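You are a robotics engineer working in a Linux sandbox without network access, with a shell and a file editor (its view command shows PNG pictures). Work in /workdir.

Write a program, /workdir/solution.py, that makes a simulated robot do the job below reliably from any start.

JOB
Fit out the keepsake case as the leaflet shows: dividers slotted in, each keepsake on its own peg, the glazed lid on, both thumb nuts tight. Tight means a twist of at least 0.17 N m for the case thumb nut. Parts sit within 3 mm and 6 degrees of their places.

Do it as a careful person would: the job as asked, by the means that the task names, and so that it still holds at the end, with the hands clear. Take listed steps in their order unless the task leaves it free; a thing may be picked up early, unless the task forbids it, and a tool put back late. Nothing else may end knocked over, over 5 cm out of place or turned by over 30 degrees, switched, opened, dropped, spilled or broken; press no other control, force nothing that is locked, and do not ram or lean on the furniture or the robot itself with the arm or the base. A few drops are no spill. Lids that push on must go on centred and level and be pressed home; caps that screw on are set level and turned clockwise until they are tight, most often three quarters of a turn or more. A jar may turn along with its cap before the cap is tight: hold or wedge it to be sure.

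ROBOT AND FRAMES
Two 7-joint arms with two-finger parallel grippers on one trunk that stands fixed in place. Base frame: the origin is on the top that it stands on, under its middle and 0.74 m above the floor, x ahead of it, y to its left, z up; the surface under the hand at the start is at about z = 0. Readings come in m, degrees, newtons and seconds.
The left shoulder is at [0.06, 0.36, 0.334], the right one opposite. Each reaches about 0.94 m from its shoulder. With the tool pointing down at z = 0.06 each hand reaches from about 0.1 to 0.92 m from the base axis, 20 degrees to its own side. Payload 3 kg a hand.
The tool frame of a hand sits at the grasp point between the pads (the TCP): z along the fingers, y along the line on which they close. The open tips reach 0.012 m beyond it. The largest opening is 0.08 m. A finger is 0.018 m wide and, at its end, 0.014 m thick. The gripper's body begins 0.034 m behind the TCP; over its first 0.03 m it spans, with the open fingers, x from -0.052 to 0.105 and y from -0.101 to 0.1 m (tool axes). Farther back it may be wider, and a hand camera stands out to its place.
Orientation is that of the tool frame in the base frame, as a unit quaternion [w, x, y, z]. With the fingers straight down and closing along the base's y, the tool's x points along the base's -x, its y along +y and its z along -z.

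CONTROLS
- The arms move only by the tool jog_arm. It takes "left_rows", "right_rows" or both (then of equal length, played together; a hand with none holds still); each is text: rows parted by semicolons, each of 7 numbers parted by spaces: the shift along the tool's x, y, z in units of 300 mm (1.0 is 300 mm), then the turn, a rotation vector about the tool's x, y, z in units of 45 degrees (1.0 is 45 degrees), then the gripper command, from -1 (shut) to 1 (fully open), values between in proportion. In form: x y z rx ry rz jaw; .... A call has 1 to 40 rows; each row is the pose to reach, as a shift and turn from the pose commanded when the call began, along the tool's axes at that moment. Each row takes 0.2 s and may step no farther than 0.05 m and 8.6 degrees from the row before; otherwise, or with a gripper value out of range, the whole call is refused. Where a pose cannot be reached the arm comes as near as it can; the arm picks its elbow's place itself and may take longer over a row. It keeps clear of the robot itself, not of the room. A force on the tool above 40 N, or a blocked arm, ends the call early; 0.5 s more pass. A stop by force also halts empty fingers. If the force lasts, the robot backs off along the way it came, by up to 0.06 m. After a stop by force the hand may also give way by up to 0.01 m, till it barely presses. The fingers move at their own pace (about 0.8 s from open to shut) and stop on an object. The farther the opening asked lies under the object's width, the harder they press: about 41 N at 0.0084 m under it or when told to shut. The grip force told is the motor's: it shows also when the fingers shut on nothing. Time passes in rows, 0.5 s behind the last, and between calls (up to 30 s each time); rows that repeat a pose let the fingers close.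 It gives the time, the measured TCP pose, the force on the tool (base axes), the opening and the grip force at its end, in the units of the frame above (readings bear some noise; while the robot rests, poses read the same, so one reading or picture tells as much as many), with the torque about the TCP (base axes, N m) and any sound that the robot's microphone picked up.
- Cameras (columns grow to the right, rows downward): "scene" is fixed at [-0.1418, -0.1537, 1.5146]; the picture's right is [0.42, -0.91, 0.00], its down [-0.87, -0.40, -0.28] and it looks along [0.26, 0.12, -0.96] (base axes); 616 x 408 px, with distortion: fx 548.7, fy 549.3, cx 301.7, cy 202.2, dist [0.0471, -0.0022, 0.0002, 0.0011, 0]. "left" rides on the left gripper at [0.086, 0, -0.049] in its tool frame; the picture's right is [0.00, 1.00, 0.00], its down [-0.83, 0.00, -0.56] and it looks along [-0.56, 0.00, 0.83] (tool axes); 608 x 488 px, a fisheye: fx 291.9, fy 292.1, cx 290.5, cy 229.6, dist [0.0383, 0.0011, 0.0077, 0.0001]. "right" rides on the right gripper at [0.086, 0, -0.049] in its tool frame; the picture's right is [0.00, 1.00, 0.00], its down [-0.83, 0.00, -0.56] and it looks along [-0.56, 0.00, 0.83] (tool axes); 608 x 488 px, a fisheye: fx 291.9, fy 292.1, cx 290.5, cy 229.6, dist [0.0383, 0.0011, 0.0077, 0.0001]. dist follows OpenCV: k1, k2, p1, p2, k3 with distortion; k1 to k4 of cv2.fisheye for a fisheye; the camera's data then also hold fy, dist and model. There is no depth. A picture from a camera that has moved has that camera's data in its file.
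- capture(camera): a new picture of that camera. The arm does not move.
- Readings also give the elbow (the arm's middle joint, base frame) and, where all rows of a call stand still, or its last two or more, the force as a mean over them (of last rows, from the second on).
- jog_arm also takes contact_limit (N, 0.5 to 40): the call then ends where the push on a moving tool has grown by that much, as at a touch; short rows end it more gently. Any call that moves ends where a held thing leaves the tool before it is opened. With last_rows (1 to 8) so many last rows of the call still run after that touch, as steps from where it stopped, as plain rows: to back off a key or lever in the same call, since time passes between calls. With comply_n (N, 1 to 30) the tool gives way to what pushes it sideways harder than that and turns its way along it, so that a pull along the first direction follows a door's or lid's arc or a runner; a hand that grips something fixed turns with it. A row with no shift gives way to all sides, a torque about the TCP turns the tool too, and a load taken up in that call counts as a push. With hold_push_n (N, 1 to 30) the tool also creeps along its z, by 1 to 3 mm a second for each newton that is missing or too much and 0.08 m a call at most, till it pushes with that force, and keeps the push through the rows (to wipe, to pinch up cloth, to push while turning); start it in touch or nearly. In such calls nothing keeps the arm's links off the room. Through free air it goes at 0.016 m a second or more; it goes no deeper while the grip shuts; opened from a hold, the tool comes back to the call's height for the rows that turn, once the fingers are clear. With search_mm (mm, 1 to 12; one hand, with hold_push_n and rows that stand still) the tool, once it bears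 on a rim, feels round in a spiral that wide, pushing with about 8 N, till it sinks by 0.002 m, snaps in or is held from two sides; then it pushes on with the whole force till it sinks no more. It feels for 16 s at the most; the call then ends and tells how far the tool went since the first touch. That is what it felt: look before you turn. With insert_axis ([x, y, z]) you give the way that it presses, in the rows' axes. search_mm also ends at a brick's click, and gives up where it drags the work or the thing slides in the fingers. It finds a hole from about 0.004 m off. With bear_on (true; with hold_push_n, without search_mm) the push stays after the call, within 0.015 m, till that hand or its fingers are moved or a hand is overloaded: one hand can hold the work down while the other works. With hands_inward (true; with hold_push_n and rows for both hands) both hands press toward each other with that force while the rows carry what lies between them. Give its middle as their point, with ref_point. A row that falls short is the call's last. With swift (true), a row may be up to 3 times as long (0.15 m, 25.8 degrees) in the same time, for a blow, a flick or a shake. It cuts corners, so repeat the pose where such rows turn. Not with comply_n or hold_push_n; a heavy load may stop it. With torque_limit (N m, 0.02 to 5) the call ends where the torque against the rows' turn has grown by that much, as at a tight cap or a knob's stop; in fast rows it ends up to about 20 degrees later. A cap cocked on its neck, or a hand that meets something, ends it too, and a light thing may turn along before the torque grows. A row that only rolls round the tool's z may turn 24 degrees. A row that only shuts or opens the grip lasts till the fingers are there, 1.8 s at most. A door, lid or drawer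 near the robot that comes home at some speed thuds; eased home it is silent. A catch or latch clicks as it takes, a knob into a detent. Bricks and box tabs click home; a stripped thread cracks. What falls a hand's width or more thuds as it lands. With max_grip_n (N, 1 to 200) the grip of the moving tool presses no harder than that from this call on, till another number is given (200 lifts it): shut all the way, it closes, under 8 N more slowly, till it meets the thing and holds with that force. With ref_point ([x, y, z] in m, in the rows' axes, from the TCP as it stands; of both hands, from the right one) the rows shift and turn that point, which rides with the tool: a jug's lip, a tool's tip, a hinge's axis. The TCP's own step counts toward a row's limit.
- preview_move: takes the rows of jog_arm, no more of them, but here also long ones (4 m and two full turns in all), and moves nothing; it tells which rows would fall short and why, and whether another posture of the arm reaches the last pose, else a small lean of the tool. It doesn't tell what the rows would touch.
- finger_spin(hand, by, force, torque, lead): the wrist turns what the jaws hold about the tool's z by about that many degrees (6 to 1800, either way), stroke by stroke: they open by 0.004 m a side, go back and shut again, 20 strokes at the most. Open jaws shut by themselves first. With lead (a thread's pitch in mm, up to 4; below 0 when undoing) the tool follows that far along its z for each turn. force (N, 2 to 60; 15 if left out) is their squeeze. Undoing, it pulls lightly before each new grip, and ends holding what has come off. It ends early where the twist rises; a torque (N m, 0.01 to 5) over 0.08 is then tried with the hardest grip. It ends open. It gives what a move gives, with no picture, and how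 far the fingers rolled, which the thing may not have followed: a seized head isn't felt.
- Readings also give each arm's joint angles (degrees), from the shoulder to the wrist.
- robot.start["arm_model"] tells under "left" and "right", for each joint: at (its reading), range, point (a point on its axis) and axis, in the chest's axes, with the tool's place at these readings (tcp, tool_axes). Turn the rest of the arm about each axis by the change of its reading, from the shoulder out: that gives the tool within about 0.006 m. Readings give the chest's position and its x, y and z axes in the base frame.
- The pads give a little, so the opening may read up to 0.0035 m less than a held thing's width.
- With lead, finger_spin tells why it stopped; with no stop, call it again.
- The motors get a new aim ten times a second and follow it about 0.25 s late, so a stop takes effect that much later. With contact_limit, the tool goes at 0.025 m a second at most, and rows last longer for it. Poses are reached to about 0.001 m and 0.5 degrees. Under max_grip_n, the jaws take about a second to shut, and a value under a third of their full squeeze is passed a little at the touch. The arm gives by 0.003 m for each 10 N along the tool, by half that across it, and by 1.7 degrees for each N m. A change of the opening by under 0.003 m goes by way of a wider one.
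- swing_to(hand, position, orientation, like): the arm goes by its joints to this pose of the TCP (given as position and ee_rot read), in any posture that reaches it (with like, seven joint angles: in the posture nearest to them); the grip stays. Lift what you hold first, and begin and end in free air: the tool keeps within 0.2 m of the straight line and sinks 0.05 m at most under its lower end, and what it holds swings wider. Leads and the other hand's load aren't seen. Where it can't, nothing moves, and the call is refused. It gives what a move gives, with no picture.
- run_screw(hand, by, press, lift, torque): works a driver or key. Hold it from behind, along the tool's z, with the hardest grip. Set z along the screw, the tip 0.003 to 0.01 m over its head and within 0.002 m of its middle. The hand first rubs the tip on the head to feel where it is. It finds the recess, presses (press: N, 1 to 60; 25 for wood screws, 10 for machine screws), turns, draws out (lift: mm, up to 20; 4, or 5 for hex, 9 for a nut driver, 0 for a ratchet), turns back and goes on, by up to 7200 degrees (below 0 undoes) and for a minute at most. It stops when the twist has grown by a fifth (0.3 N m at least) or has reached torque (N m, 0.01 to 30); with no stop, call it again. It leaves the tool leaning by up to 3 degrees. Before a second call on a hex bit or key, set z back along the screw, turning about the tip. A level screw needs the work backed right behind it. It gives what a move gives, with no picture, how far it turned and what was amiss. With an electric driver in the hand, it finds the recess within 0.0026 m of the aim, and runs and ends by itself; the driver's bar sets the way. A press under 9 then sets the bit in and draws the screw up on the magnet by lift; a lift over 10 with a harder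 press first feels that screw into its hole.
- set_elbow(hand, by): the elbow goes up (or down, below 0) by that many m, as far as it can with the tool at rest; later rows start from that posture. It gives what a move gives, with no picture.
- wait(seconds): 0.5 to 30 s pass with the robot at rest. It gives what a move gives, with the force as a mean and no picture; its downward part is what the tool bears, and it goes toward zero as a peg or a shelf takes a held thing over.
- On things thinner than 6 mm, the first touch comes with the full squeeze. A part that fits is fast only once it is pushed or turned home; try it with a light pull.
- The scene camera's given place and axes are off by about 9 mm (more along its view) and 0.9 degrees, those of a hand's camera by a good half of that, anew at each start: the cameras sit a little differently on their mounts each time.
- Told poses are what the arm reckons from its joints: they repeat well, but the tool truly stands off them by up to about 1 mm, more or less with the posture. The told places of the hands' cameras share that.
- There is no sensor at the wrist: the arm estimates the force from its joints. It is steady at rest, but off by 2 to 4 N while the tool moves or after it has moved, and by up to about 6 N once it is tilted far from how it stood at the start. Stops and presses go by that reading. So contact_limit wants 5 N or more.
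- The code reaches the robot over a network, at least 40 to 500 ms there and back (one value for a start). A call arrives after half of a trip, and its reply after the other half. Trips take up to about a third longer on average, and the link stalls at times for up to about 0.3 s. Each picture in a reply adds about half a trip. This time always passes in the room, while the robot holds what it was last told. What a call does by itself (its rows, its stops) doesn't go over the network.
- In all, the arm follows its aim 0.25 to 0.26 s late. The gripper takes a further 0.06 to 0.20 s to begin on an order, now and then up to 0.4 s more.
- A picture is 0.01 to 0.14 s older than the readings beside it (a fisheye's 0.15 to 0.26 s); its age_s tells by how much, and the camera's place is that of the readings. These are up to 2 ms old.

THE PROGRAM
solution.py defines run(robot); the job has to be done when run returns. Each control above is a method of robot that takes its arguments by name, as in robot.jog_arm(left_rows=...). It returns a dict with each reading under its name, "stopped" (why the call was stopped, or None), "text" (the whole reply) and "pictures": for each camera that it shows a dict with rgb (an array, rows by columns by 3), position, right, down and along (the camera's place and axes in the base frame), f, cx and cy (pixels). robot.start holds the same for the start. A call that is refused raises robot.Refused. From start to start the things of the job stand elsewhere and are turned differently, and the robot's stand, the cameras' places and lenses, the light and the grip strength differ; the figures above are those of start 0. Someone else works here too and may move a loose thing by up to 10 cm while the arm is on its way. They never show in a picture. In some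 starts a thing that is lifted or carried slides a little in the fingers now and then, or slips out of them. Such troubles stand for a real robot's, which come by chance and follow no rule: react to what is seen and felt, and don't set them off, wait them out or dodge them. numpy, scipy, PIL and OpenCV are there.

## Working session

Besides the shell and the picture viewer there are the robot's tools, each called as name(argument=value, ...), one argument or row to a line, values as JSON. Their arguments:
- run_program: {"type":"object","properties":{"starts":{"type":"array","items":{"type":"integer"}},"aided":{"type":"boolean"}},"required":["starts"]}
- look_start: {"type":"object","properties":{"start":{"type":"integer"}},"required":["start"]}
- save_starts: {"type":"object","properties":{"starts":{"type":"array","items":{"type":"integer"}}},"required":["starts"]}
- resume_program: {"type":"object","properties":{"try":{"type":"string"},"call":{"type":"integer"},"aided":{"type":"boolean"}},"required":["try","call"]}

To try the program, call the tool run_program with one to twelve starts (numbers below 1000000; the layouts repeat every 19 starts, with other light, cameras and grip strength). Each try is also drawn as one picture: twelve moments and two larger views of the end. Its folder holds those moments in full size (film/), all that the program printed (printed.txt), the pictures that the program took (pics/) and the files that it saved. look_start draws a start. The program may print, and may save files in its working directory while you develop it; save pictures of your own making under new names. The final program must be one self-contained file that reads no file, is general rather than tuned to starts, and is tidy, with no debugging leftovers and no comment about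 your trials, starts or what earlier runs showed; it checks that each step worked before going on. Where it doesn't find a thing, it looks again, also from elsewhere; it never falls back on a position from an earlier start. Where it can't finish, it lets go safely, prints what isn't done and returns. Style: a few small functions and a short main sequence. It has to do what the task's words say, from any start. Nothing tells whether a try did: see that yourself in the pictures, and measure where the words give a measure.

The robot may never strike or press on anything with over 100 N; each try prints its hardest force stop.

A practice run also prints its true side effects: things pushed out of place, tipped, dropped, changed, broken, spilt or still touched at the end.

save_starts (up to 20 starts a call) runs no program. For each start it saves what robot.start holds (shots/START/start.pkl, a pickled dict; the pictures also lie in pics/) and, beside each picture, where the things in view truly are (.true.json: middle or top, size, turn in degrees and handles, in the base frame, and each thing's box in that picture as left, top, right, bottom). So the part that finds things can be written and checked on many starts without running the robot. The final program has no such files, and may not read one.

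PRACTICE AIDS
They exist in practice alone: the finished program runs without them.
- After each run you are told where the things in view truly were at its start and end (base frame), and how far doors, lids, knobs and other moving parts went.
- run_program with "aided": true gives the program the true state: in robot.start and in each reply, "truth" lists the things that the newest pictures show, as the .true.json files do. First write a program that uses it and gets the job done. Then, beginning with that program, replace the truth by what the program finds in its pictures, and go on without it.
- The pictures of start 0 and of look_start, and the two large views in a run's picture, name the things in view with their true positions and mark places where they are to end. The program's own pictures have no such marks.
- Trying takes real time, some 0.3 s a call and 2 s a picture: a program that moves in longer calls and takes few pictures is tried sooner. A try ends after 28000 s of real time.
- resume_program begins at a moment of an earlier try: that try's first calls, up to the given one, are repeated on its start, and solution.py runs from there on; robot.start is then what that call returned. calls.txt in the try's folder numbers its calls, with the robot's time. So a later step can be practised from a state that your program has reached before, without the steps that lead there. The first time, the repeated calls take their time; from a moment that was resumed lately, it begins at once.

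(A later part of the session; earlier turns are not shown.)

View /tmp/m0.png

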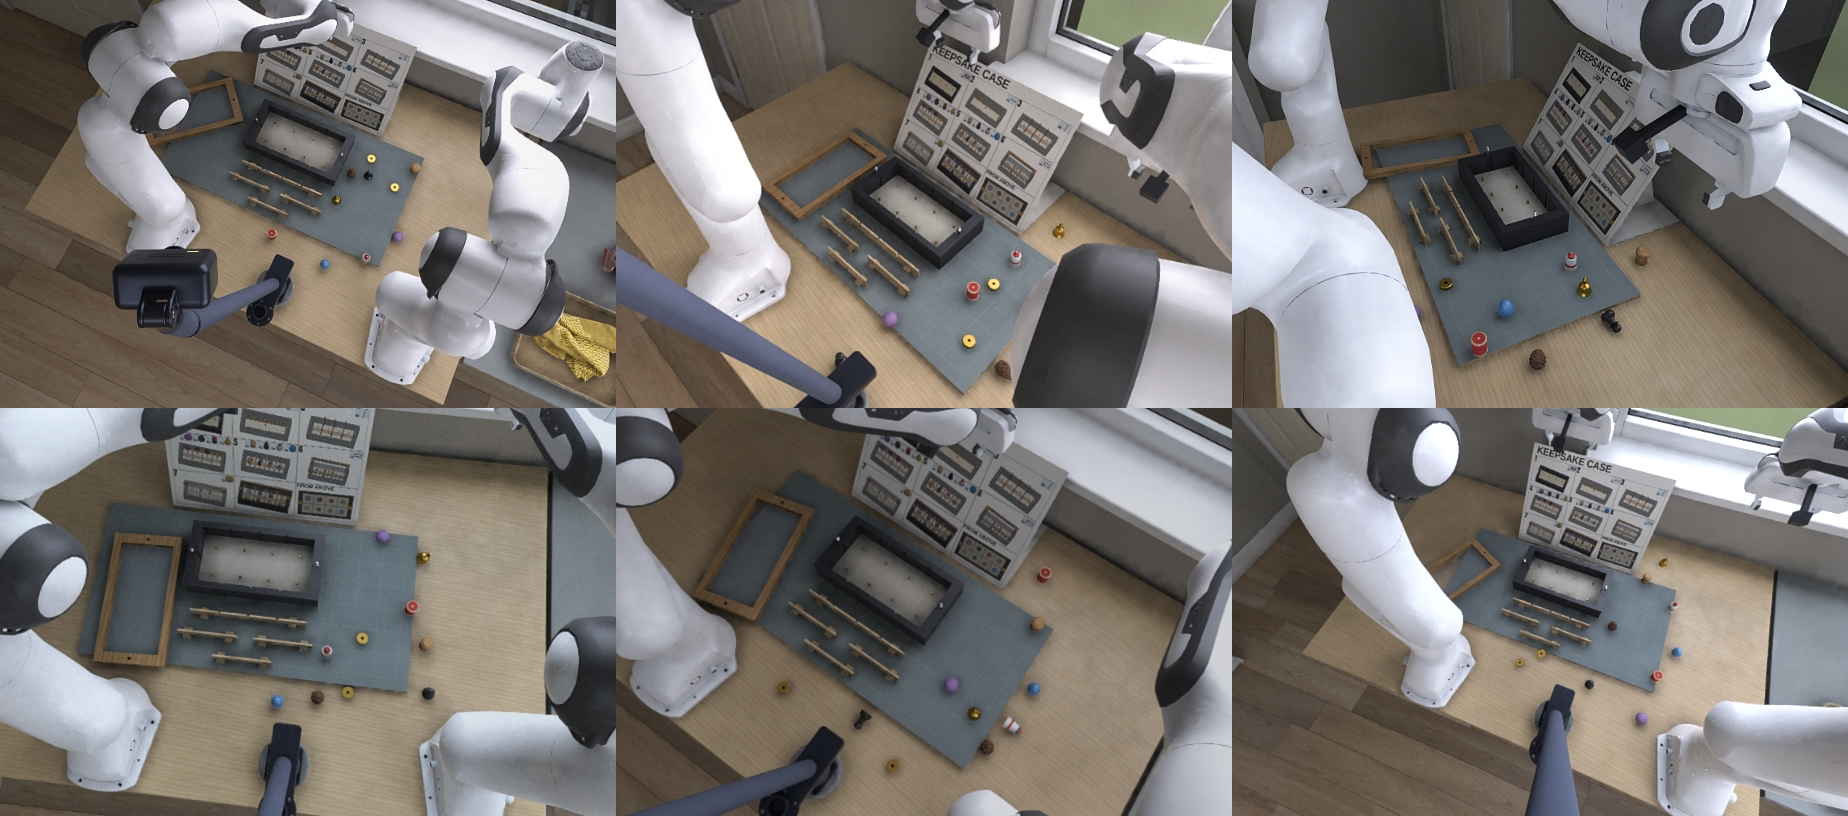

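View /tmp/m1.png

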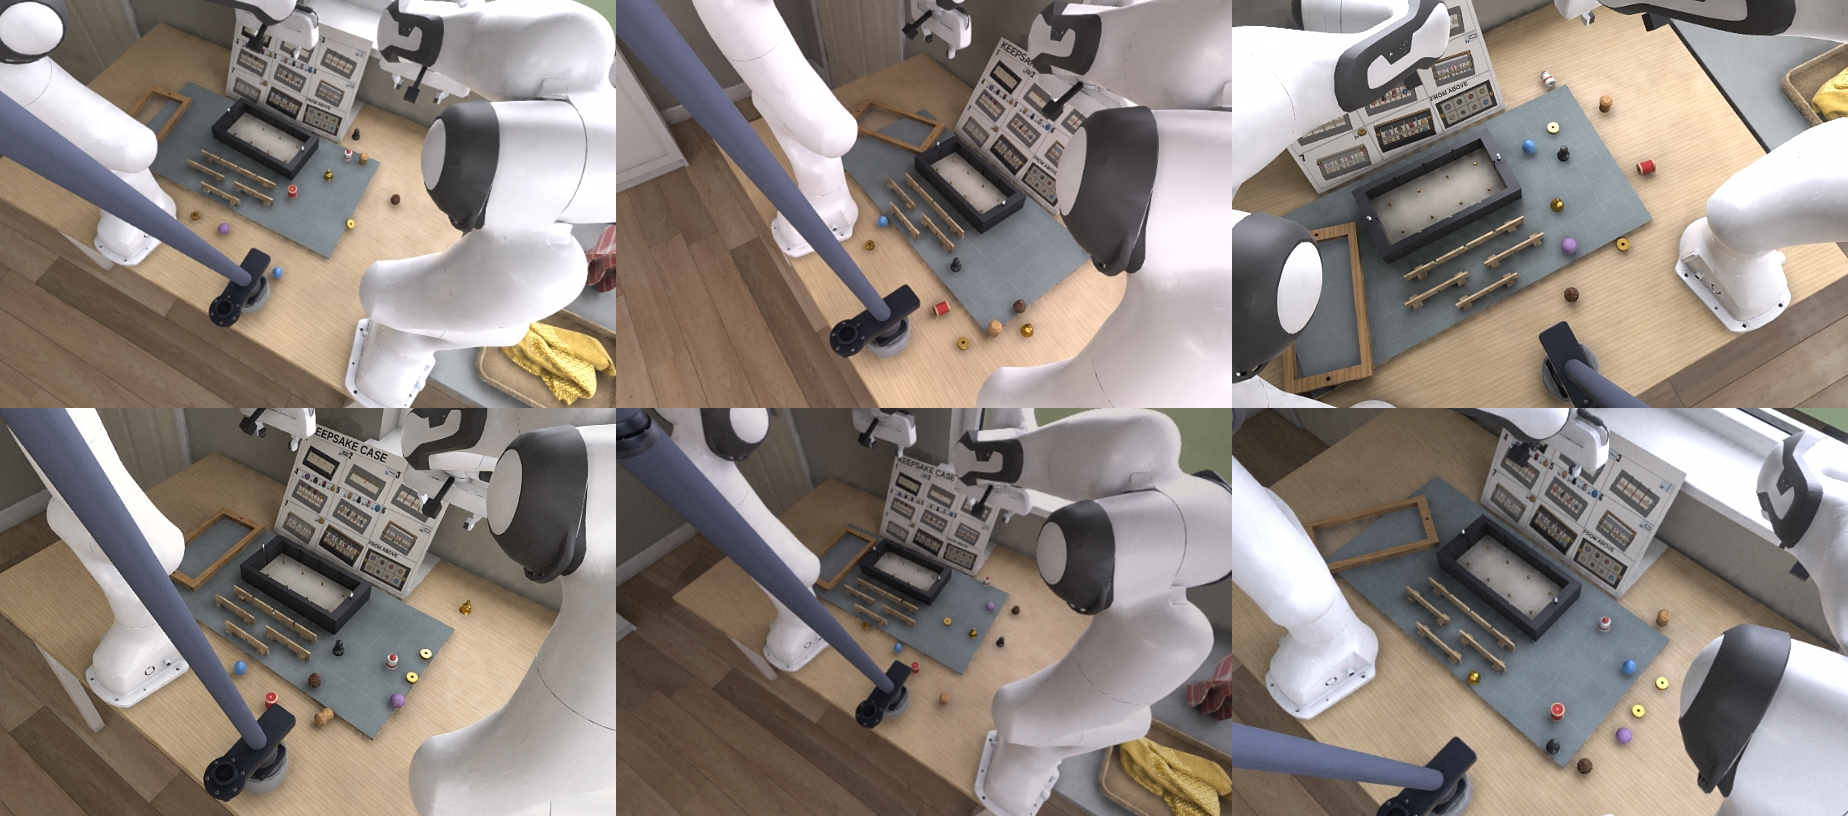

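View /tmp/m2.png

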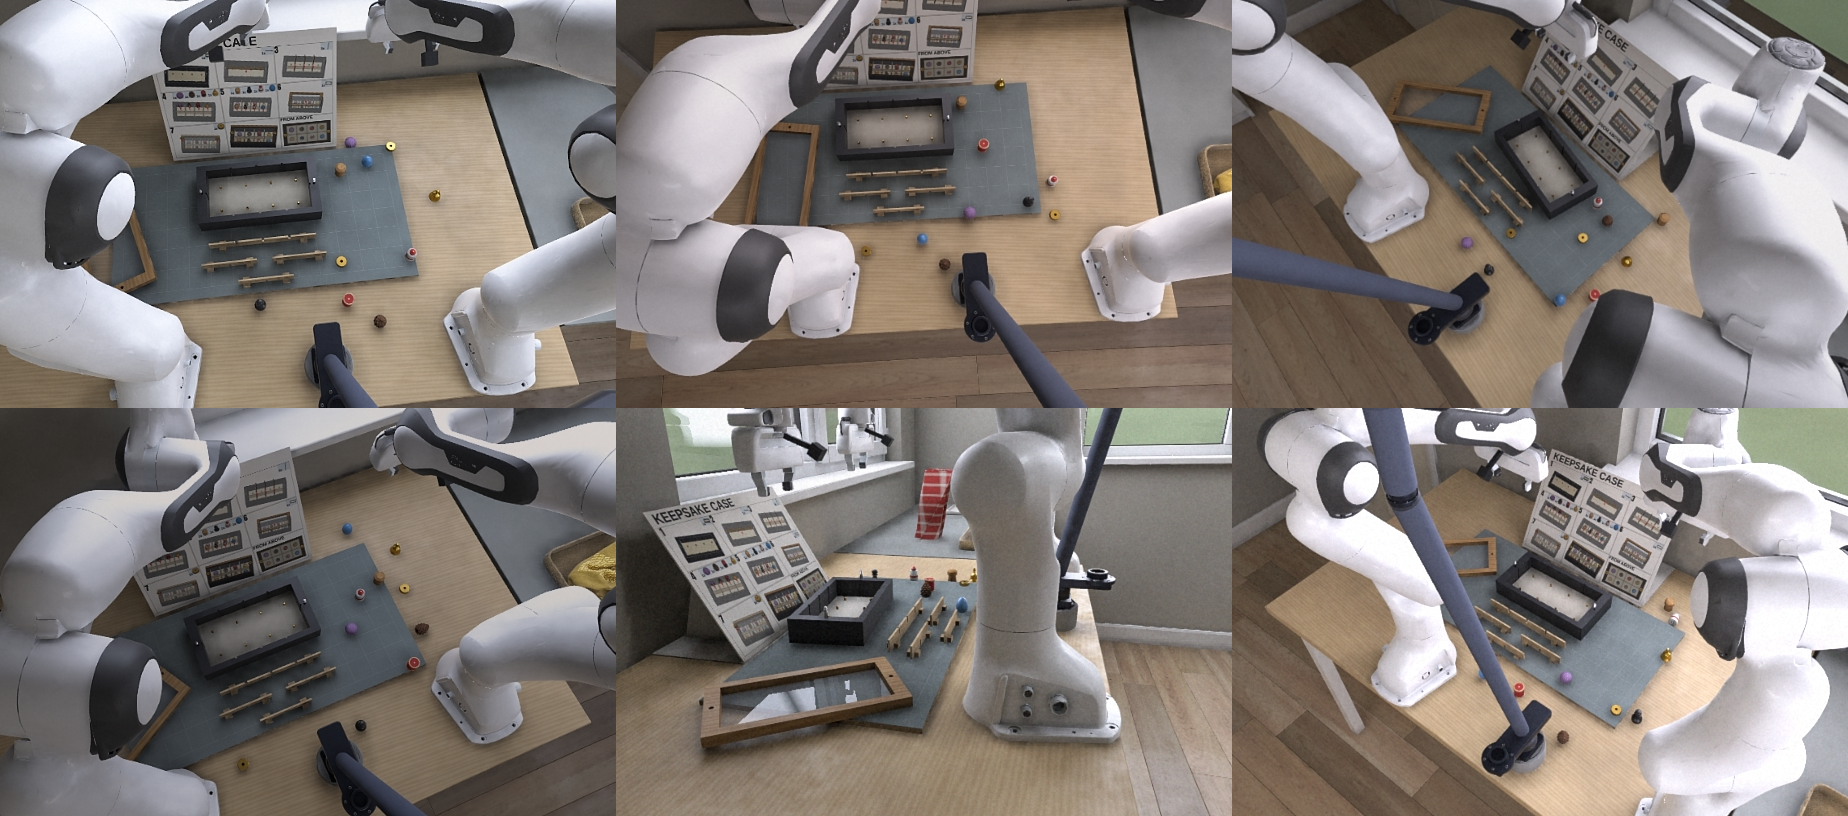

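```bash
cd /workdir; python3 -c "
import json,pickle
for s in range(19):
    th={}
    for c in ['scene','left','right']:
      t=json.load(open(f'shots/{s}/pics/000_{c}.true.json'))
      for x in t['things']: th[(x['name'],tuple(x['centre']))]=x
    d=pickle.load(open(f'shots/{s}/start.pkl','rb'))
    print('---',s,len(th),end=' ')
    for x in th.values():
        n=x['name']
        if n=='short divider': continue
        if n in('keepsake case','long divider','glazed case lid','keepsake leaflet'): print(n.split()[-1],x['centre'][:2],int(x['yaw']),x['tilt'] or '',end='; ')
    print()
    print('     ',end='')
    for x in th.values():
        n=x['name']
        if n not in('short divider','keepsake case','long divider','glazed case lid','keepsake leaflet'): print(n.split()[-1],'%.2f,%.2f'%tuple(x['centre'][:2]),('T%d'%x['tilt']) if x['tilt'] else '',end='; ')
    print()
"
```

```text
--- 0 16 case [0.407, 0.115] -90 ; divider [0.289, 0.115] -90 ; lid [0.368, 0.452] -50 ; 
     shell 0.27,-0.25 ; cone 0.39,-0.06 ; reel 0.13,0.07 ; bell 0.30,-0.05 ; cork 0.47,-0.22 ; pawn 0.40,-0.11 ; lighthouse 0.18,-0.19 ; egg 0.12,-0.10 ; nut 0.45,-0.10 ; nut 0.40,-0.19 ; 
--- 1 16 case [0.407, 0.215] -90 ; divider [0.289, 0.215] -90 ; lid [0.347, 0.475] 0 ; 
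     shell 0.18,0.06 ; cone 0.26,-0.16 T103; reel 0.34,-0.02 ; bell 0.60,-0.06 ; cork 0.39,-0.13 ; pawn 0.06,0.07 ; lighthouse 0.46,-0.03 ; egg 0.50,-0.13 ; nut 0.38,-0.04 ; nut 0.25,-0.08 ; 
--- 2 16 case [0.407, 0.115] -90 ; divider [0.289, 0.115] -90 ; lid [0.273, 0.393] 173 ; leaflet [0.63, 0.115] -90 ; 
     shell 0.13,-0.10 ; cone 0.29,-0.28 ; reel 0.21,-0.22 ; bell 0.43,-0.19 ; cork 0.58,-0.16 ; pawn 0.44,-0.27 T99; lighthouse 0.44,-0.12 ; egg 0.28,-0.17 ; nut 0.20,-0.07 ; 
--- 3 16 case [0.407, 0.115] -90 ; divider [0.289, 0.115] -90 ; lid [0.304, 0.354] 2 ; 
     shell 0.51,-0.15 ; cone 0.14,-0.05 ; reel 0.35,-0.23 ; bell 0.47,-0.25 T22; cork 0.28,-0.27 ; pawn 0.17,-0.28 ; lighthouse 0.23,-0.06 ; egg 0.12,0.03 ; nut 0.27,-0.13 ; nut 0.16,-0.11 ; 
--- 4 16 case [0.4, 0.118] -90 ; divider [0.282, 0.117] -90 ; lid [0.288, 0.401] -167 ; 
     shell 0.29,-0.12 ; cone 0.23,-0.25 ; reel 0.61,-0.15 ; bell 0.27,-0.19 ; cork 0.50,-0.20 ; pawn 0.13,-0.01 T99; lighthouse 0.29,-0.27 T92; egg 0.38,-0.26 ; nut 0.09,0.16 ; nut 0.09,-0.11 ; 
--- 5 16 case [0.407, 0.115] -90 ; divider [0.289, 0.115] -90 ; lid [0.299, 0.461] -27 ; 
     shell 0.09,-0.22 ; cone 0.32,-0.07 ; reel 0.21,-0.23 ; bell 0.61,-0.17 ; cork 0.52,-0.13 ; pawn 0.13,-0.06 ; lighthouse 0.45,-0.23 ; egg 0.31,-0.27 ; nut 0.16,0.10 T24; nut 0.11,0.14 ; 
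--- 6 16 case [0.421, 0.202] -95 ; divider [0.289, 0.215] -90 ; lid [0.3, 0.557] 5 ; 
     shell 0.11,0.15 ; cone 0.42,-0.22 ; reel 0.30,0.04 ; bell 0.40,-0.02 ; cork 0.50,-0.09 ; pawn 0.58,-0.03 ; lighthouse 0.49,-0.04 ; egg 0.07,-0.04 ; nut 0.11,0.24 ; nut 0.29,-0.14 T32; 
--- 7 16 case [0.407, 0.215] -90 ; divider [0.289, 0.215] -90 ; lid [0.386, 0.544] -64 ; 
     shell 0.59,-0.08 ; cone 0.27,-0.13 ; reel 0.13,-0.03 T90; bell 0.25,-0.17 ; cork 0.18,-0.13 ; pawn 0.22,0.04 ; lighthouse 0.52,-0.12 ; egg 0.15,0.25 ; nut 0.12,-0.11 ; nut 0.09,0.21 ; 
--- 8 16 case [0.407, 0.065] -90 ; divider [0.289, 0.065] -90 ; lid [0.317, 0.34] -16 ; 
     shell 0.20,-0.11 ; cone 0.12,-0.07 ; reel 0.27,-0.33 T90; bell 0.28,-0.13 ; cork 0.43,-0.33 ; pawn 0.37,-0.20 ; lighthouse 0.55,-0.25 T92; egg 0.42,-0.14 ; nut 0.16,-0.21 ; nut 0.44,-0.21 ; 
--- 9 16 case [0.407, 0.215] -90 ; divider [0.289, 0.215] -90 ; lid [0.367, 0.503] -176 ; 
     shell 0.27,-0.13 ; cone 0.20,0.03 ; reel 0.11,0.07 ; bell 0.60,-0.13 ; cork 0.15,-0.03 T82; pawn 0.30,0.04 ; lighthouse 0.34,-0.07 ; egg 0.13,0.17 ; nut 0.34,-0.12 ; nut 0.41,-0.12 ; 
--- 10 16 case [0.407, 0.215] -90 ; divider [0.289, 0.215] -90 ; lid [0.347, 0.475] 0 ; 
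     shell 0.43,-0.10 ; cone 0.46,-0.18 ; reel 0.12,-0.01 ; bell 0.31,-0.10 ; cork 0.08,-0.13 ; pawn 0.33,-0.18 ; lighthouse 0.52,-0.05 ; egg 0.14,0.07 ; nut 0.31,-0.01 ; nut 0.16,0.21 ; 
--- 11 16 case [0.407, 0.215] -90 ; divider [0.289, 0.215] -90 ; lid [0.288, 0.536] 150 ; 
     shell 0.29,-0.18 ; cone 0.20,-0.16 ; reel 0.24,-0.06 ; bell 0.19,0.11 ; cork 0.55,-0.10 ; pawn 0.19,-0.10 ; lighthouse 0.45,-0.01 ; egg 0.41,-0.11 ; nut 0.43,-0.18 ; nut 0.35,-0.17 ; 
--- 12 16 case [0.407, 0.115] -90 ; divider [0.289, 0.115] -90 ; lid [0.339, 0.475] -162 4; 
     shell 0.54,-0.13 ; cone 0.08,-0.13 ; reel 0.13,-0.06 ; bell 0.37,-0.32 ; cork 0.45,-0.09 ; pawn 0.14,0.13 ; lighthouse 0.22,-0.22 ; egg 0.47,-0.16 ; nut 0.51,-0.23 ; nut 0.22,-0.06 ; 
--- 13 16 case [0.407, 0.165] -90 ; divider [0.289, 0.165] -90 ; lid [0.294, 0.449] 173 ; 
     shell 0.18,-0.01 ; cone 0.06,0.06 ; reel 0.35,-0.05 ; bell 0.52,-0.11 ; cork 0.47,-0.01 ; pawn 0.20,-0.15 ; lighthouse 0.25,-0.22 ; egg 0.12,0.11 ; nut 0.10,0.25 ; nut 0.17,-0.22 ; 
--- 14 16 case [0.404, 0.172] 81 ; divider [0.289, 0.215] -90 ; lid [0.302, 0.529] 130 ; 
     shell 0.11,0.13 ; cone 0.42,-0.06 ; reel 0.26,-0.17 ; bell 0.38,-0.17 ; cork 0.53,-0.15 ; pawn 0.11,0.04 ; lighthouse 0.43,-0.01 ; egg 0.19,-0.13 ; nut 0.21,0.08 ; nut 0.34,-0.05 ; 
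--- 15 16 case [0.357, 0.065] -90 ; divider [0.239, 0.065] -90 ; lid [0.264, 0.41] -58 ; 
     shell 0.27,-0.15 ; cone 0.20,-0.32 T103; reel 0.13,-0.25 ; bell 0.42,-0.35 ; cork 0.36,-0.27 ; pawn 0.05,-0.08 ; lighthouse 0.34,-0.21 ; egg 0.52,-0.26 ; nut 0.32,-0.33 ; nut 0.08,0.20 ; 
--- 16 16 case [0.432, 0.086] 96 ; divider [0.289, 0.115] -90 ; lid [0.36, 0.429] 34 ; leaflet [0.63, 0.115] -90 ; 
     shell 0.60,-0.17 ; cone 0.30,-0.09 ; reel 0.30,-0.14 ; bell 0.20,-0.28 ; cork 0.26,-0.26 ; pawn 0.46,-0.18 ; lighthouse 0.36,-0.23 ; egg 0.19,-0.01 ; nut 0.22,-0.21 ; 
--- 17 16 case [0.407, 0.215] -90 ; divider [0.289, 0.215] -90 ; lid [0.346, 0.559] -48 ; leaflet [0.63, 0.215] -90 ; 
     shell 0.21,0.03 ; cone 0.08,-0.05 ; reel 0.11,0.10 ; bell 0.42,-0.13 ; cork 0.58,-0.05 ; pawn 0.23,-0.16 ; lighthouse 0.55,-0.09 T92; egg 0.10,0.20 ; nut 0.21,-0.11 ; 
--- 18 16 case [0.407, 0.015] -90 ; divider [0.289, 0.015] -90 ; lid [0.356, 0.344] -6 ; 
     shell 0.40,-0.17 ; cone 0.54,-0.26 ; reel 0.50,-0.17 ; bell 0.47,-0.32 ; cork 0.24,-0.21 ; pawn 0.11,-0.04 ; lighthouse 0.25,-0.38 ; egg 0.22,-0.16 ; nut 0.10,-0.18 ; nut 0.09,-0.12 ; 
```

```bash
mkdir -p /workdir/dev && cd /workdir && cat > dev/base.py <<'EOF'
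import numpy as np, cv2, time, pickle
from scipy.spatial.transform import Rotation as Rot

def quat_R(q):
    return Rot.from_quat([q[1], q[2], q[3], q[0]]).as_matrix()
def R_quat(R):
    x,y,z,w = Rot.from_matrix(R).as_quat(); return [w,x,y,z]
def Rz(d): return Rot.from_euler('z', d, degrees=True).as_matrix()
def Ry(d): return Rot.from_euler('y', d, degrees=True).as_matrix()
def Rx(d): return Rot.from_euler('x', d, degrees=True).as_matrix()
DOWN = np.diag([-1., 1., -1.])
def down(yaw=0, pitch=0):
    return Rz(yaw) @ Ry(pitch) @ DOWN

class Arm:
    def __init__(s, robot, name):
        s.robot, s.name = robot, name
        s.jaw = 1.0
        s.take(robot.start)
    def take(s, r):
        s.r = r
        s.p = np.array(r[s.name+'_position'], float)
        s.R = quat_R(r[s.name+'_ee_rot'])
        return r
    def rows(s, way, step=0.04, turn=8.0):
        out=[]; p0,R0=s.p,s.R
        for p,R in way:
            rv = Rot.from_matrix(R0.T@R).as_rotvec()
            n = int(max(1, np.ceil(np.linalg.norm(p-p0)/step), np.ceil(np.degrees(np.linalg.norm(rv))/turn)))
            for i in range(1,n+1):
                out.append((p0+(p-p0)*i/n, R0@Rot.from_rotvec(rv*i/n).as_matrix()))
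            p0,R0=p,R
        return out
    def text(s, poses, jaw):
        t=[]
        for p,R in poses:
            d = s.R.T@(p-s.p)/0.3
            rv = np.degrees(Rot.from_matrix(s.R.T@R).as_rotvec())/45
            t.append(' '.join('%.5f'%v for v in [*d,*rv,jaw]))
        return '; '.join(t)
    def go(s, p=None, R=None, jaw=None, step=0.04, turn=8.0, hold=0, **kw):
        p = s.p if p is None else np.array(p,float); R = s.R if R is None else R
        if jaw is not None: s.jaw=jaw
        poses = s.rows([(p,R)],step,turn)+[(p,R)]*hold
        while poses:
            r = s.take(s.robot.jog_arm(**{s.name+'_rows': s.text(poses[:40], s.jaw)}, **kw))
            poses=poses[40:]
            if r['stopped']: print('stopped', r['stopped']); break
        return r
    def snap(s):
        r = s.take(s.robot.capture(camera=s.name))
        return r['pictures'][s.name]
EOF
cat > dev/e1.py <<'EOF'
def run(robot):
    L=Arm(robot,'left'); R=Arm(robot,'right')
    shots={}
    def sh(a,n):
        shots[n]=a.snap(); shots[n]['tcp']=(a.p,a.R); shots[n]['truth']=a.r.get('truth')
    r=L.go([0.45,0.115,0.33],down(0))
    print(r['text'], list(r['pictures']), r.keys())
    L.go([0.45,0.115,0.22],down(0,-20)); sh(L,'leaf1')
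    L.go([0.47,0.03,0.15],down(0,-20)); sh(L,'leaf2')
    L.go([0.47,0.20,0.15],down(0,-20)); sh(L,'leaf3')
    L.go([0.50,0.115,0.2],down(0,-20)); sh(L,'leaf4')
    L.go([0.40,0.115,0.16],down(0,0)); sh(L,'case1')
    L.go([0.41,0.115,0.11],down(0,15)); sh(L,'case2')
    L.go([0.41,0.21,0.11],down(0,0)); sh(L,'case3')
    L.go([0.41,0.16,0.12],down(90,0)); sh(L,'case4')
    L.go([0.28,0.115,0.10],down(0,0)); sh(L,'div1')
    L.go([0.26,0.18,0.06],down(0,0)); sh(L,'div2')
    L.go([0.26,0.18,0.06],down(60,0)); sh(L,'div3')
    L.go([0.37,0.45,0.16],down(0,0)); sh(L,'lid1')
    L.go([0.37,0.45,0.06],down(-50,0)); sh(L,'lid2')
    R.go([0.4,-0.12,0.2],down(0,0)); sh(R,'k1')
    R.go([0.42,-0.1,0.08],down(0,0)); sh(R,'k2')
    R.go([0.3,-0.2,0.08],down(0,0)); sh(R,'k3')
    R.go([0.25,-0.1,0.2],down(0,25)); sh(R,'k4')
    print(R.r['text'])
    pickle.dump(shots,open('shots.pkl','wb'))
EOF
cat dev/base.py dev/e1.py > solution.py
```

```text
(no output)
```

run_program(
  starts=[0],
  aided=true,
)

```text
start 0: the program crashed; ended at 3 s after 3 calls; force stops 0; side effects: none; picture: runs/002_start0/film.png
truly, at the start (base frame, m): keepsake case middle [0.407, 0.115, 0.046], turned -90.0 degrees; long divider middle [0.289, 0.115, 0.022], turned -90.0 degrees; short divider middle [0.242, 0.195, 0.022], turned -90.0 degrees; short divider middle [0.242, 0.035, 0.022], turned -90.0 degrees; short divider middle [0.197, 0.115, 0.022], turned -90.0 degrees; urchin shell middle [0.271, -0.251, 0.011], turned 7.0 degrees; pine cone middle [0.385, -0.061, 0.028], turned -73.0 degrees; thread reel middle [0.131, 0.072, 0.016], turned 82.0 degrees; table bell middle [0.297, -0.053, 0.027], turned -177.0 degrees; bottle cork middle [0.472, -0.221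, 0.027], turned -78.0 degrees; chess pawn middle [0.402, -0.107, 0.028], turned -66.0 degrees; toy lighthouse middle [0.176, -0.193, 0.028], turned -145.0 degrees; painted egg middle [0.115, -0.097, 0.017], turned 172.0 degrees; glazed case lid middle [0.368, 0.452, 0.017], turned -50.0 degrees; case thumb nut middle [0.453, -0.095, 0.014], turned 23.0 degrees; case thumb nut middle [0.4, -0.189, 0.014], turned -60.0 degrees
truly, at the end (base frame, m): keepsake case middle [0.407, 0.115, 0.046], turned -90.0 degrees; long divider middle [0.289, 0.115, 0.022], turned -90.0 degrees; short divider middle [0.242, 0.195, 0.022], turned -90.0 degrees; short divider middle [0.242, 0.035, 0.022], turned -90.0 degrees; short divider middle [0.197, 0.115, 0.022], turned -90.0 degrees; urchin shell middle [0.271, -0.251, 0.011], turned 7.0 degrees; pine cone middle [0.385, -0.061, 0.028], turned -73.0 degrees; thread reel middle [0.131, 0.072, 0.016], turned 82.0 degrees; table bell middle [0.297, -0.053, 0.027], turned -177.0 degrees; bottle cork middle [0.472, -0.221, 0.027], turned -78.0 degrees; chess pawn middle [0.402, -0.107, 0.028], turned -66.0 degrees; toy lighthouse middle [0.176, -0.193, 0.028], turned -145.0 degrees; painted egg middle [0.115, -0.097, 0.017], turned 172.0 degrees; glazed case lid middle [0.368, 0.452, 0.017], turned -50.0 degrees; case thumb nut middle [0.453, -0.095, 0.014], turned 23.0 degrees; case thumb nut middle [0.4, -0.189, 0.014], turned -60.0 degrees
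time_s: 1.6
left_position: [0.4493, 0.1152, 0.3306]
left_ee_rot: [0.004, 0.0, 1.0, 0.0]
left_contact_force: [-1.1, -1.4, 0.2]
left_wrist_torque: [0.21, -0.05, -0.1]
left_opening: 0.0799
left_grip_force: 0.0
left_joint angles: [20.7, -15.3, 11.0, 135.5, 3.2, 59.3, 29.7]
left_elbow: [0.0491, 0.3472, 0.66]
right_position: [0.5534, -0.3901, 0.3425]
right_ee_rot: [0.0, 0.0, 1.0, 0.0]
right_contact_force: [-0.2, 0.0, -0.5]
right_wrist_torque: [-0.09, -0.03, -0.11]
right_opening: 0.0799
right_grip_force: 0.0
right_joint angles: [-3.0, -9.5, -0.5, 127.9, -0.1, 61.7, -3.4]
right_elbow: [0.0891, -0.362, 0.659]
left joints allow a turn about the tool's z of: [250.0, -90.0]
chest position: [-0.0001, -0.0001, 0.334]
chest axes: [[1.0, 0.0, 0.0], [0.0, 1.0, 0.0], [0.0, 0.0, 1.0]] [] dict_keys(['stopped', 'text', 'time_s', 'left_position', 'left_ee_rot', 'left_contact_force', 'left_wrist_torque', 'left_opening', 'left_grip_force', 'left_joint angles', 'left_elbow', 'right_position', 'right_ee_rot', 'right_contact_force', 'right_wrist_torque', 'right_opening', 'right_grip_force', 'right_joint angles', 'right_elbow', "left joints allow a turn about the tool's z of", 'chest position', 'chest axes', 'truth', 'pictures'])
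Traceback (most recent call last):
  File "solution.py", line 60, in run
    L.go([0.45,0.115,0.22],down(0,-20)); sh(L,'leaf1')
                                         ~~^^^^^^^^^^^
  File "solution.py", line 57, in sh
    shots[n]=a.snap(); shots[n]['tcp']=(a.p,a.R); shots[n]['truth']=a.r.get('truth')
             ~~~~~~^^
  File "solution.py", line 51, in snap
    r = s.take(s.robot.capture(camera=s.name))
  File "solution.py", line 22, in take
    s.p = np.array(r[s.name+'_position'], float)
                   ~^^^^^^^^^^^^^^^^^^^^
KeyError: 'left_position'
```

```bash
cd /workdir && sed -i 's/r = s.take(s.robot.capture(camera=s.name))/r = s.robot.capture(camera=s.name); s.c=r/' dev/base.py && sed -i "s/a.r.get('truth')/a.c.get('truth')/; s/    print(R.r\['text'\])/    print(R.r['text'], R.c['text'], R.c.keys(), R.c['truth'])/" dev/e1.py && cat dev/base.py dev/e1.py > solution.py; ls runs/*
```

```text
calls.txt
film
film.png
pics
printed.txt
solution.py
```

run_program(
  starts=[0],
  aided=true,
)

```text
start 0: the program ran to its end; ended at 36 s after 35 calls; force stops 0; side effects: none; picture: runs/003_start0/film.png
truly, at the start (base frame, m): keepsake case middle [0.407, 0.115, 0.046], turned -90.0 degrees; long divider middle [0.289, 0.115, 0.022], turned -90.0 degrees; short divider middle [0.242, 0.195, 0.022], turned -90.0 degrees; short divider middle [0.242, 0.035, 0.022], turned -90.0 degrees; short divider middle [0.197, 0.115, 0.022], turned -90.0 degrees; urchin shell middle [0.271, -0.251, 0.011], turned 7.0 degrees; pine cone middle [0.385, -0.061, 0.028], turned -73.0 degrees; thread reel middle [0.131, 0.072, 0.016], turned 82.0 degrees; table bell middle [0.297, -0.053, 0.027], turned -177.0 degrees; bottle cork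 middle [0.472, -0.221, 0.027], turned -78.0 degrees; chess pawn middle [0.402, -0.107, 0.028], turned -66.0 degrees; toy lighthouse middle [0.176, -0.193, 0.028], turned -145.0 degrees; painted egg middle [0.115, -0.097, 0.017], turned 172.0 degrees; glazed case lid middle [0.368, 0.452, 0.017], turned -50.0 degrees; case thumb nut middle [0.453, -0.095, 0.014], turned 23.0 degrees; case thumb nut middle [0.4, -0.189, 0.014], turned -60.0 degrees
truly, at the end (base frame, m): keepsake case middle [0.407, 0.115, 0.046], turned -90.0 degrees; long divider middle [0.289, 0.115, 0.022], turned -90.0 degrees; short divider middle [0.242, 0.195, 0.022], turned -90.0 degrees; short divider middle [0.242, 0.035, 0.022], turned -90.0 degrees; short divider middle [0.197, 0.115, 0.022], turned -90.0 degrees; urchin shell middle [0.271, -0.251, 0.011], turned 7.0 degrees; pine cone middle [0.385, -0.061, 0.028], turned -73.0 degrees; thread reel middle [0.131, 0.072, 0.016], turned 82.0 degrees; table bell middle [0.297, -0.053, 0.027], turned -177.0 degrees; bottle cork middle [0.472, -0.221, 0.027], turned -78.0 degrees; chess pawn middle [0.402, -0.107, 0.028], turned -66.0 degrees; toy lighthouse middle [0.176, -0.193, 0.028], turned -145.0 degrees; painted egg middle [0.115, -0.097, 0.017], turned 172.0 degrees; glazed case lid middle [0.368, 0.452, 0.017], turned -50.0 degrees; case thumb nut middle [0.453, -0.095, 0.014], turned 23.0 degrees; case thumb nut middle [0.4, -0.189, 0.014], turned -60.0 degrees

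chest position: [-0.0001, -0.0001, 0.334]
chest axes: [[1.0, -0.0001, 0.0], [0.0001, 1.0, 0.0], [0.0, 0.0, 1.0]] taken dict_keys(['stopped', 'text', 'taken', 'truth', 'pictures']) [{'name': 'keepsake case', 'centre': [0.407, 0.115, 0.046], 'size': [0.288, 0.148, 0.073], 'yaw': -90.0, 'tilt': 0, 'foot_top_z': [0.009, 0.082]}, {'name': 'long divider', 'centre': [0.289, 0.115, 0.022], 'size': [0.249, 0.004, 0.026], 'yaw': -90.0, 'tilt': 0, 'foot_top_z': [0.009, 0.035]}, {'name': 'short divider', 'centre': [0.242, 0.195, 0.022], 'size': [0.125, 0.004, 0.026], 'yaw': -90.0, 'tilt': 0, 'foot_top_z': [0.009, 0.035]}, {'name': 'short divider', 'centre': [0.242, 0.035, 0.022], 'size': [0.125, 0.004, 0.026], 'yaw': -90.0, 'tilt': 0, 'foot_top_z': [0.009, 0.035]}, {'name': 'short divider', 'centre': [0.197, 0.115, 0.022], 'size': [0.125, 0.004, 0.026], 'yaw': -90.0, 'tilt': 0, 'foot_top_z': [0.009, 0.035]}, {'name': 'urchin shell', 'centre': [0.271, -0.251, 0.011], 'size': [0.03, 0.03, 0.022], 'yaw': 7.0, 'tilt': 0, 'foot_top_z': [0.0, 0.022]}, {'name': 'pine cone', 'centre': [0.385, -0.061, 0.028], 'size': [0.026, 0.026, 0.037], 'yaw': -73.0, 'tilt': 0, 'foot_top_z': [0.009, 0.046]}, {'name': 'thread reel', 'centre': [0.131, 0.072, 0.016], 'size': [0.026, 0.026, 0.032], 'yaw': 82.0, 'tilt': 0, 'foot_top_z': [0.0, 0.032]}, {'name': 'table bell', 'centre': [0.297, -0.053, 0.027], 'size': [0.028, 0.028, 0.036], 'yaw': -177.0, 'tilt': 0, 'foot_top_z': [0.009, 0.045]}, {'name': 'bottle cork', 'centre': [0.472, -0.221, 0.027], 'size': [0.027, 0.027, 0.035], 'yaw': -78.0, 'tilt': 0, 'foot_top_z': [0.009, 0.044]}, {'name': 'chess pawn', 'centre': [0.402, -0.107, 0.028], 'size': [0.026, 0.026, 0.038], 'yaw': -66.0, 'tilt': 0, 'foot_top_z': [0.009, 0.047]}, {'name': 'toy lighthouse', 'centre':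 [0.176, -0.193, 0.028], 'size': [0.024, 0.024, 0.038], 'yaw': -145.0, 'tilt': 0, 'foot_top_z': [0.009, 0.047]}, {'name': 'painted egg', 'centre': [0.115, -0.097, 0.017], 'size': [0.026, 0.026, 0.035], 'yaw': 172.0, 'tilt': 0, 'foot_top_z': [0.0, 0.035]}, {'name': 'glazed case lid', 'centre': [0.368, 0.452, 0.017], 'size': [0.288, 0.148, 0.016], 'yaw': -50.0, 'tilt': 0, 'foot_top_z': [0.009, 0.025]}, {'name': 'case thumb nut', 'centre': [0.453, -0.095, 0.014], 'size': [0.025, 0.025, 0.01], 'yaw': 23.0, 'tilt': 0, 'foot_top_z': [0.009, 0.019]}, {'name': 'case thumb nut', 'centre': [0.4, -0.189, 0.014], 'size': [0.025, 0.025, 0.01], 'yaw': -60.0, 'tilt': 0, 'foot_top_z': [0.009, 0.019]}]
```

```bash
cd /workdir/runs/003_start0; ls . pics; python3 -c "
import pickle,cv2,numpy as np
s=pickle.load(open('shots.pkl','rb'))
def m(names,out,rot=True,sc=1.5):
    ims=[cv2.resize(s[n]['rgb'][::-1,::-1,::-1],None,fx=sc,fy=sc,interpolation=cv2.INTER_CUBIC) for n in names]
    cv2.imwrite(out,np.vstack([np.hstack(ims[:2]),np.hstack(ims[2:])]))
m(['leaf1','leaf2','leaf3','leaf4'],'/tmp/a.png')
m(['case1','case2','case3','case4'],'/tmp/b.png')
m(['div1','div2','div3','lid1'],'/tmp/c.png')
m(['lid2','k1','k2','k3'],'/tmp/d.png')
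"
```

```text
.:
calls.txt
film
film.png
pics
printed.txt
shots.pkl
solution.py

pics:
000_left.json
000_left.png
000_right.json
000_right.png
000_scene.json
000_scene.png
003_left.json
003_left.png
005_left.json
005_left.png
008_left.json
008_left.png
010_left.json
010_left.png
012_left.json
012_left.png
014_left.json
014_left.png
017_left.json
017_left.png
020_left.json
020_left.png
022_left.json
022_left.png
024_left.json
024_left.png
027_left.json
027_left.png
029_left.json
029_left.png
031_left.json
031_left.png
034_right.json
034_right.png
036_right.json
036_right.png
039_right.json
039_right.png
041_right.json
041_right.png
```

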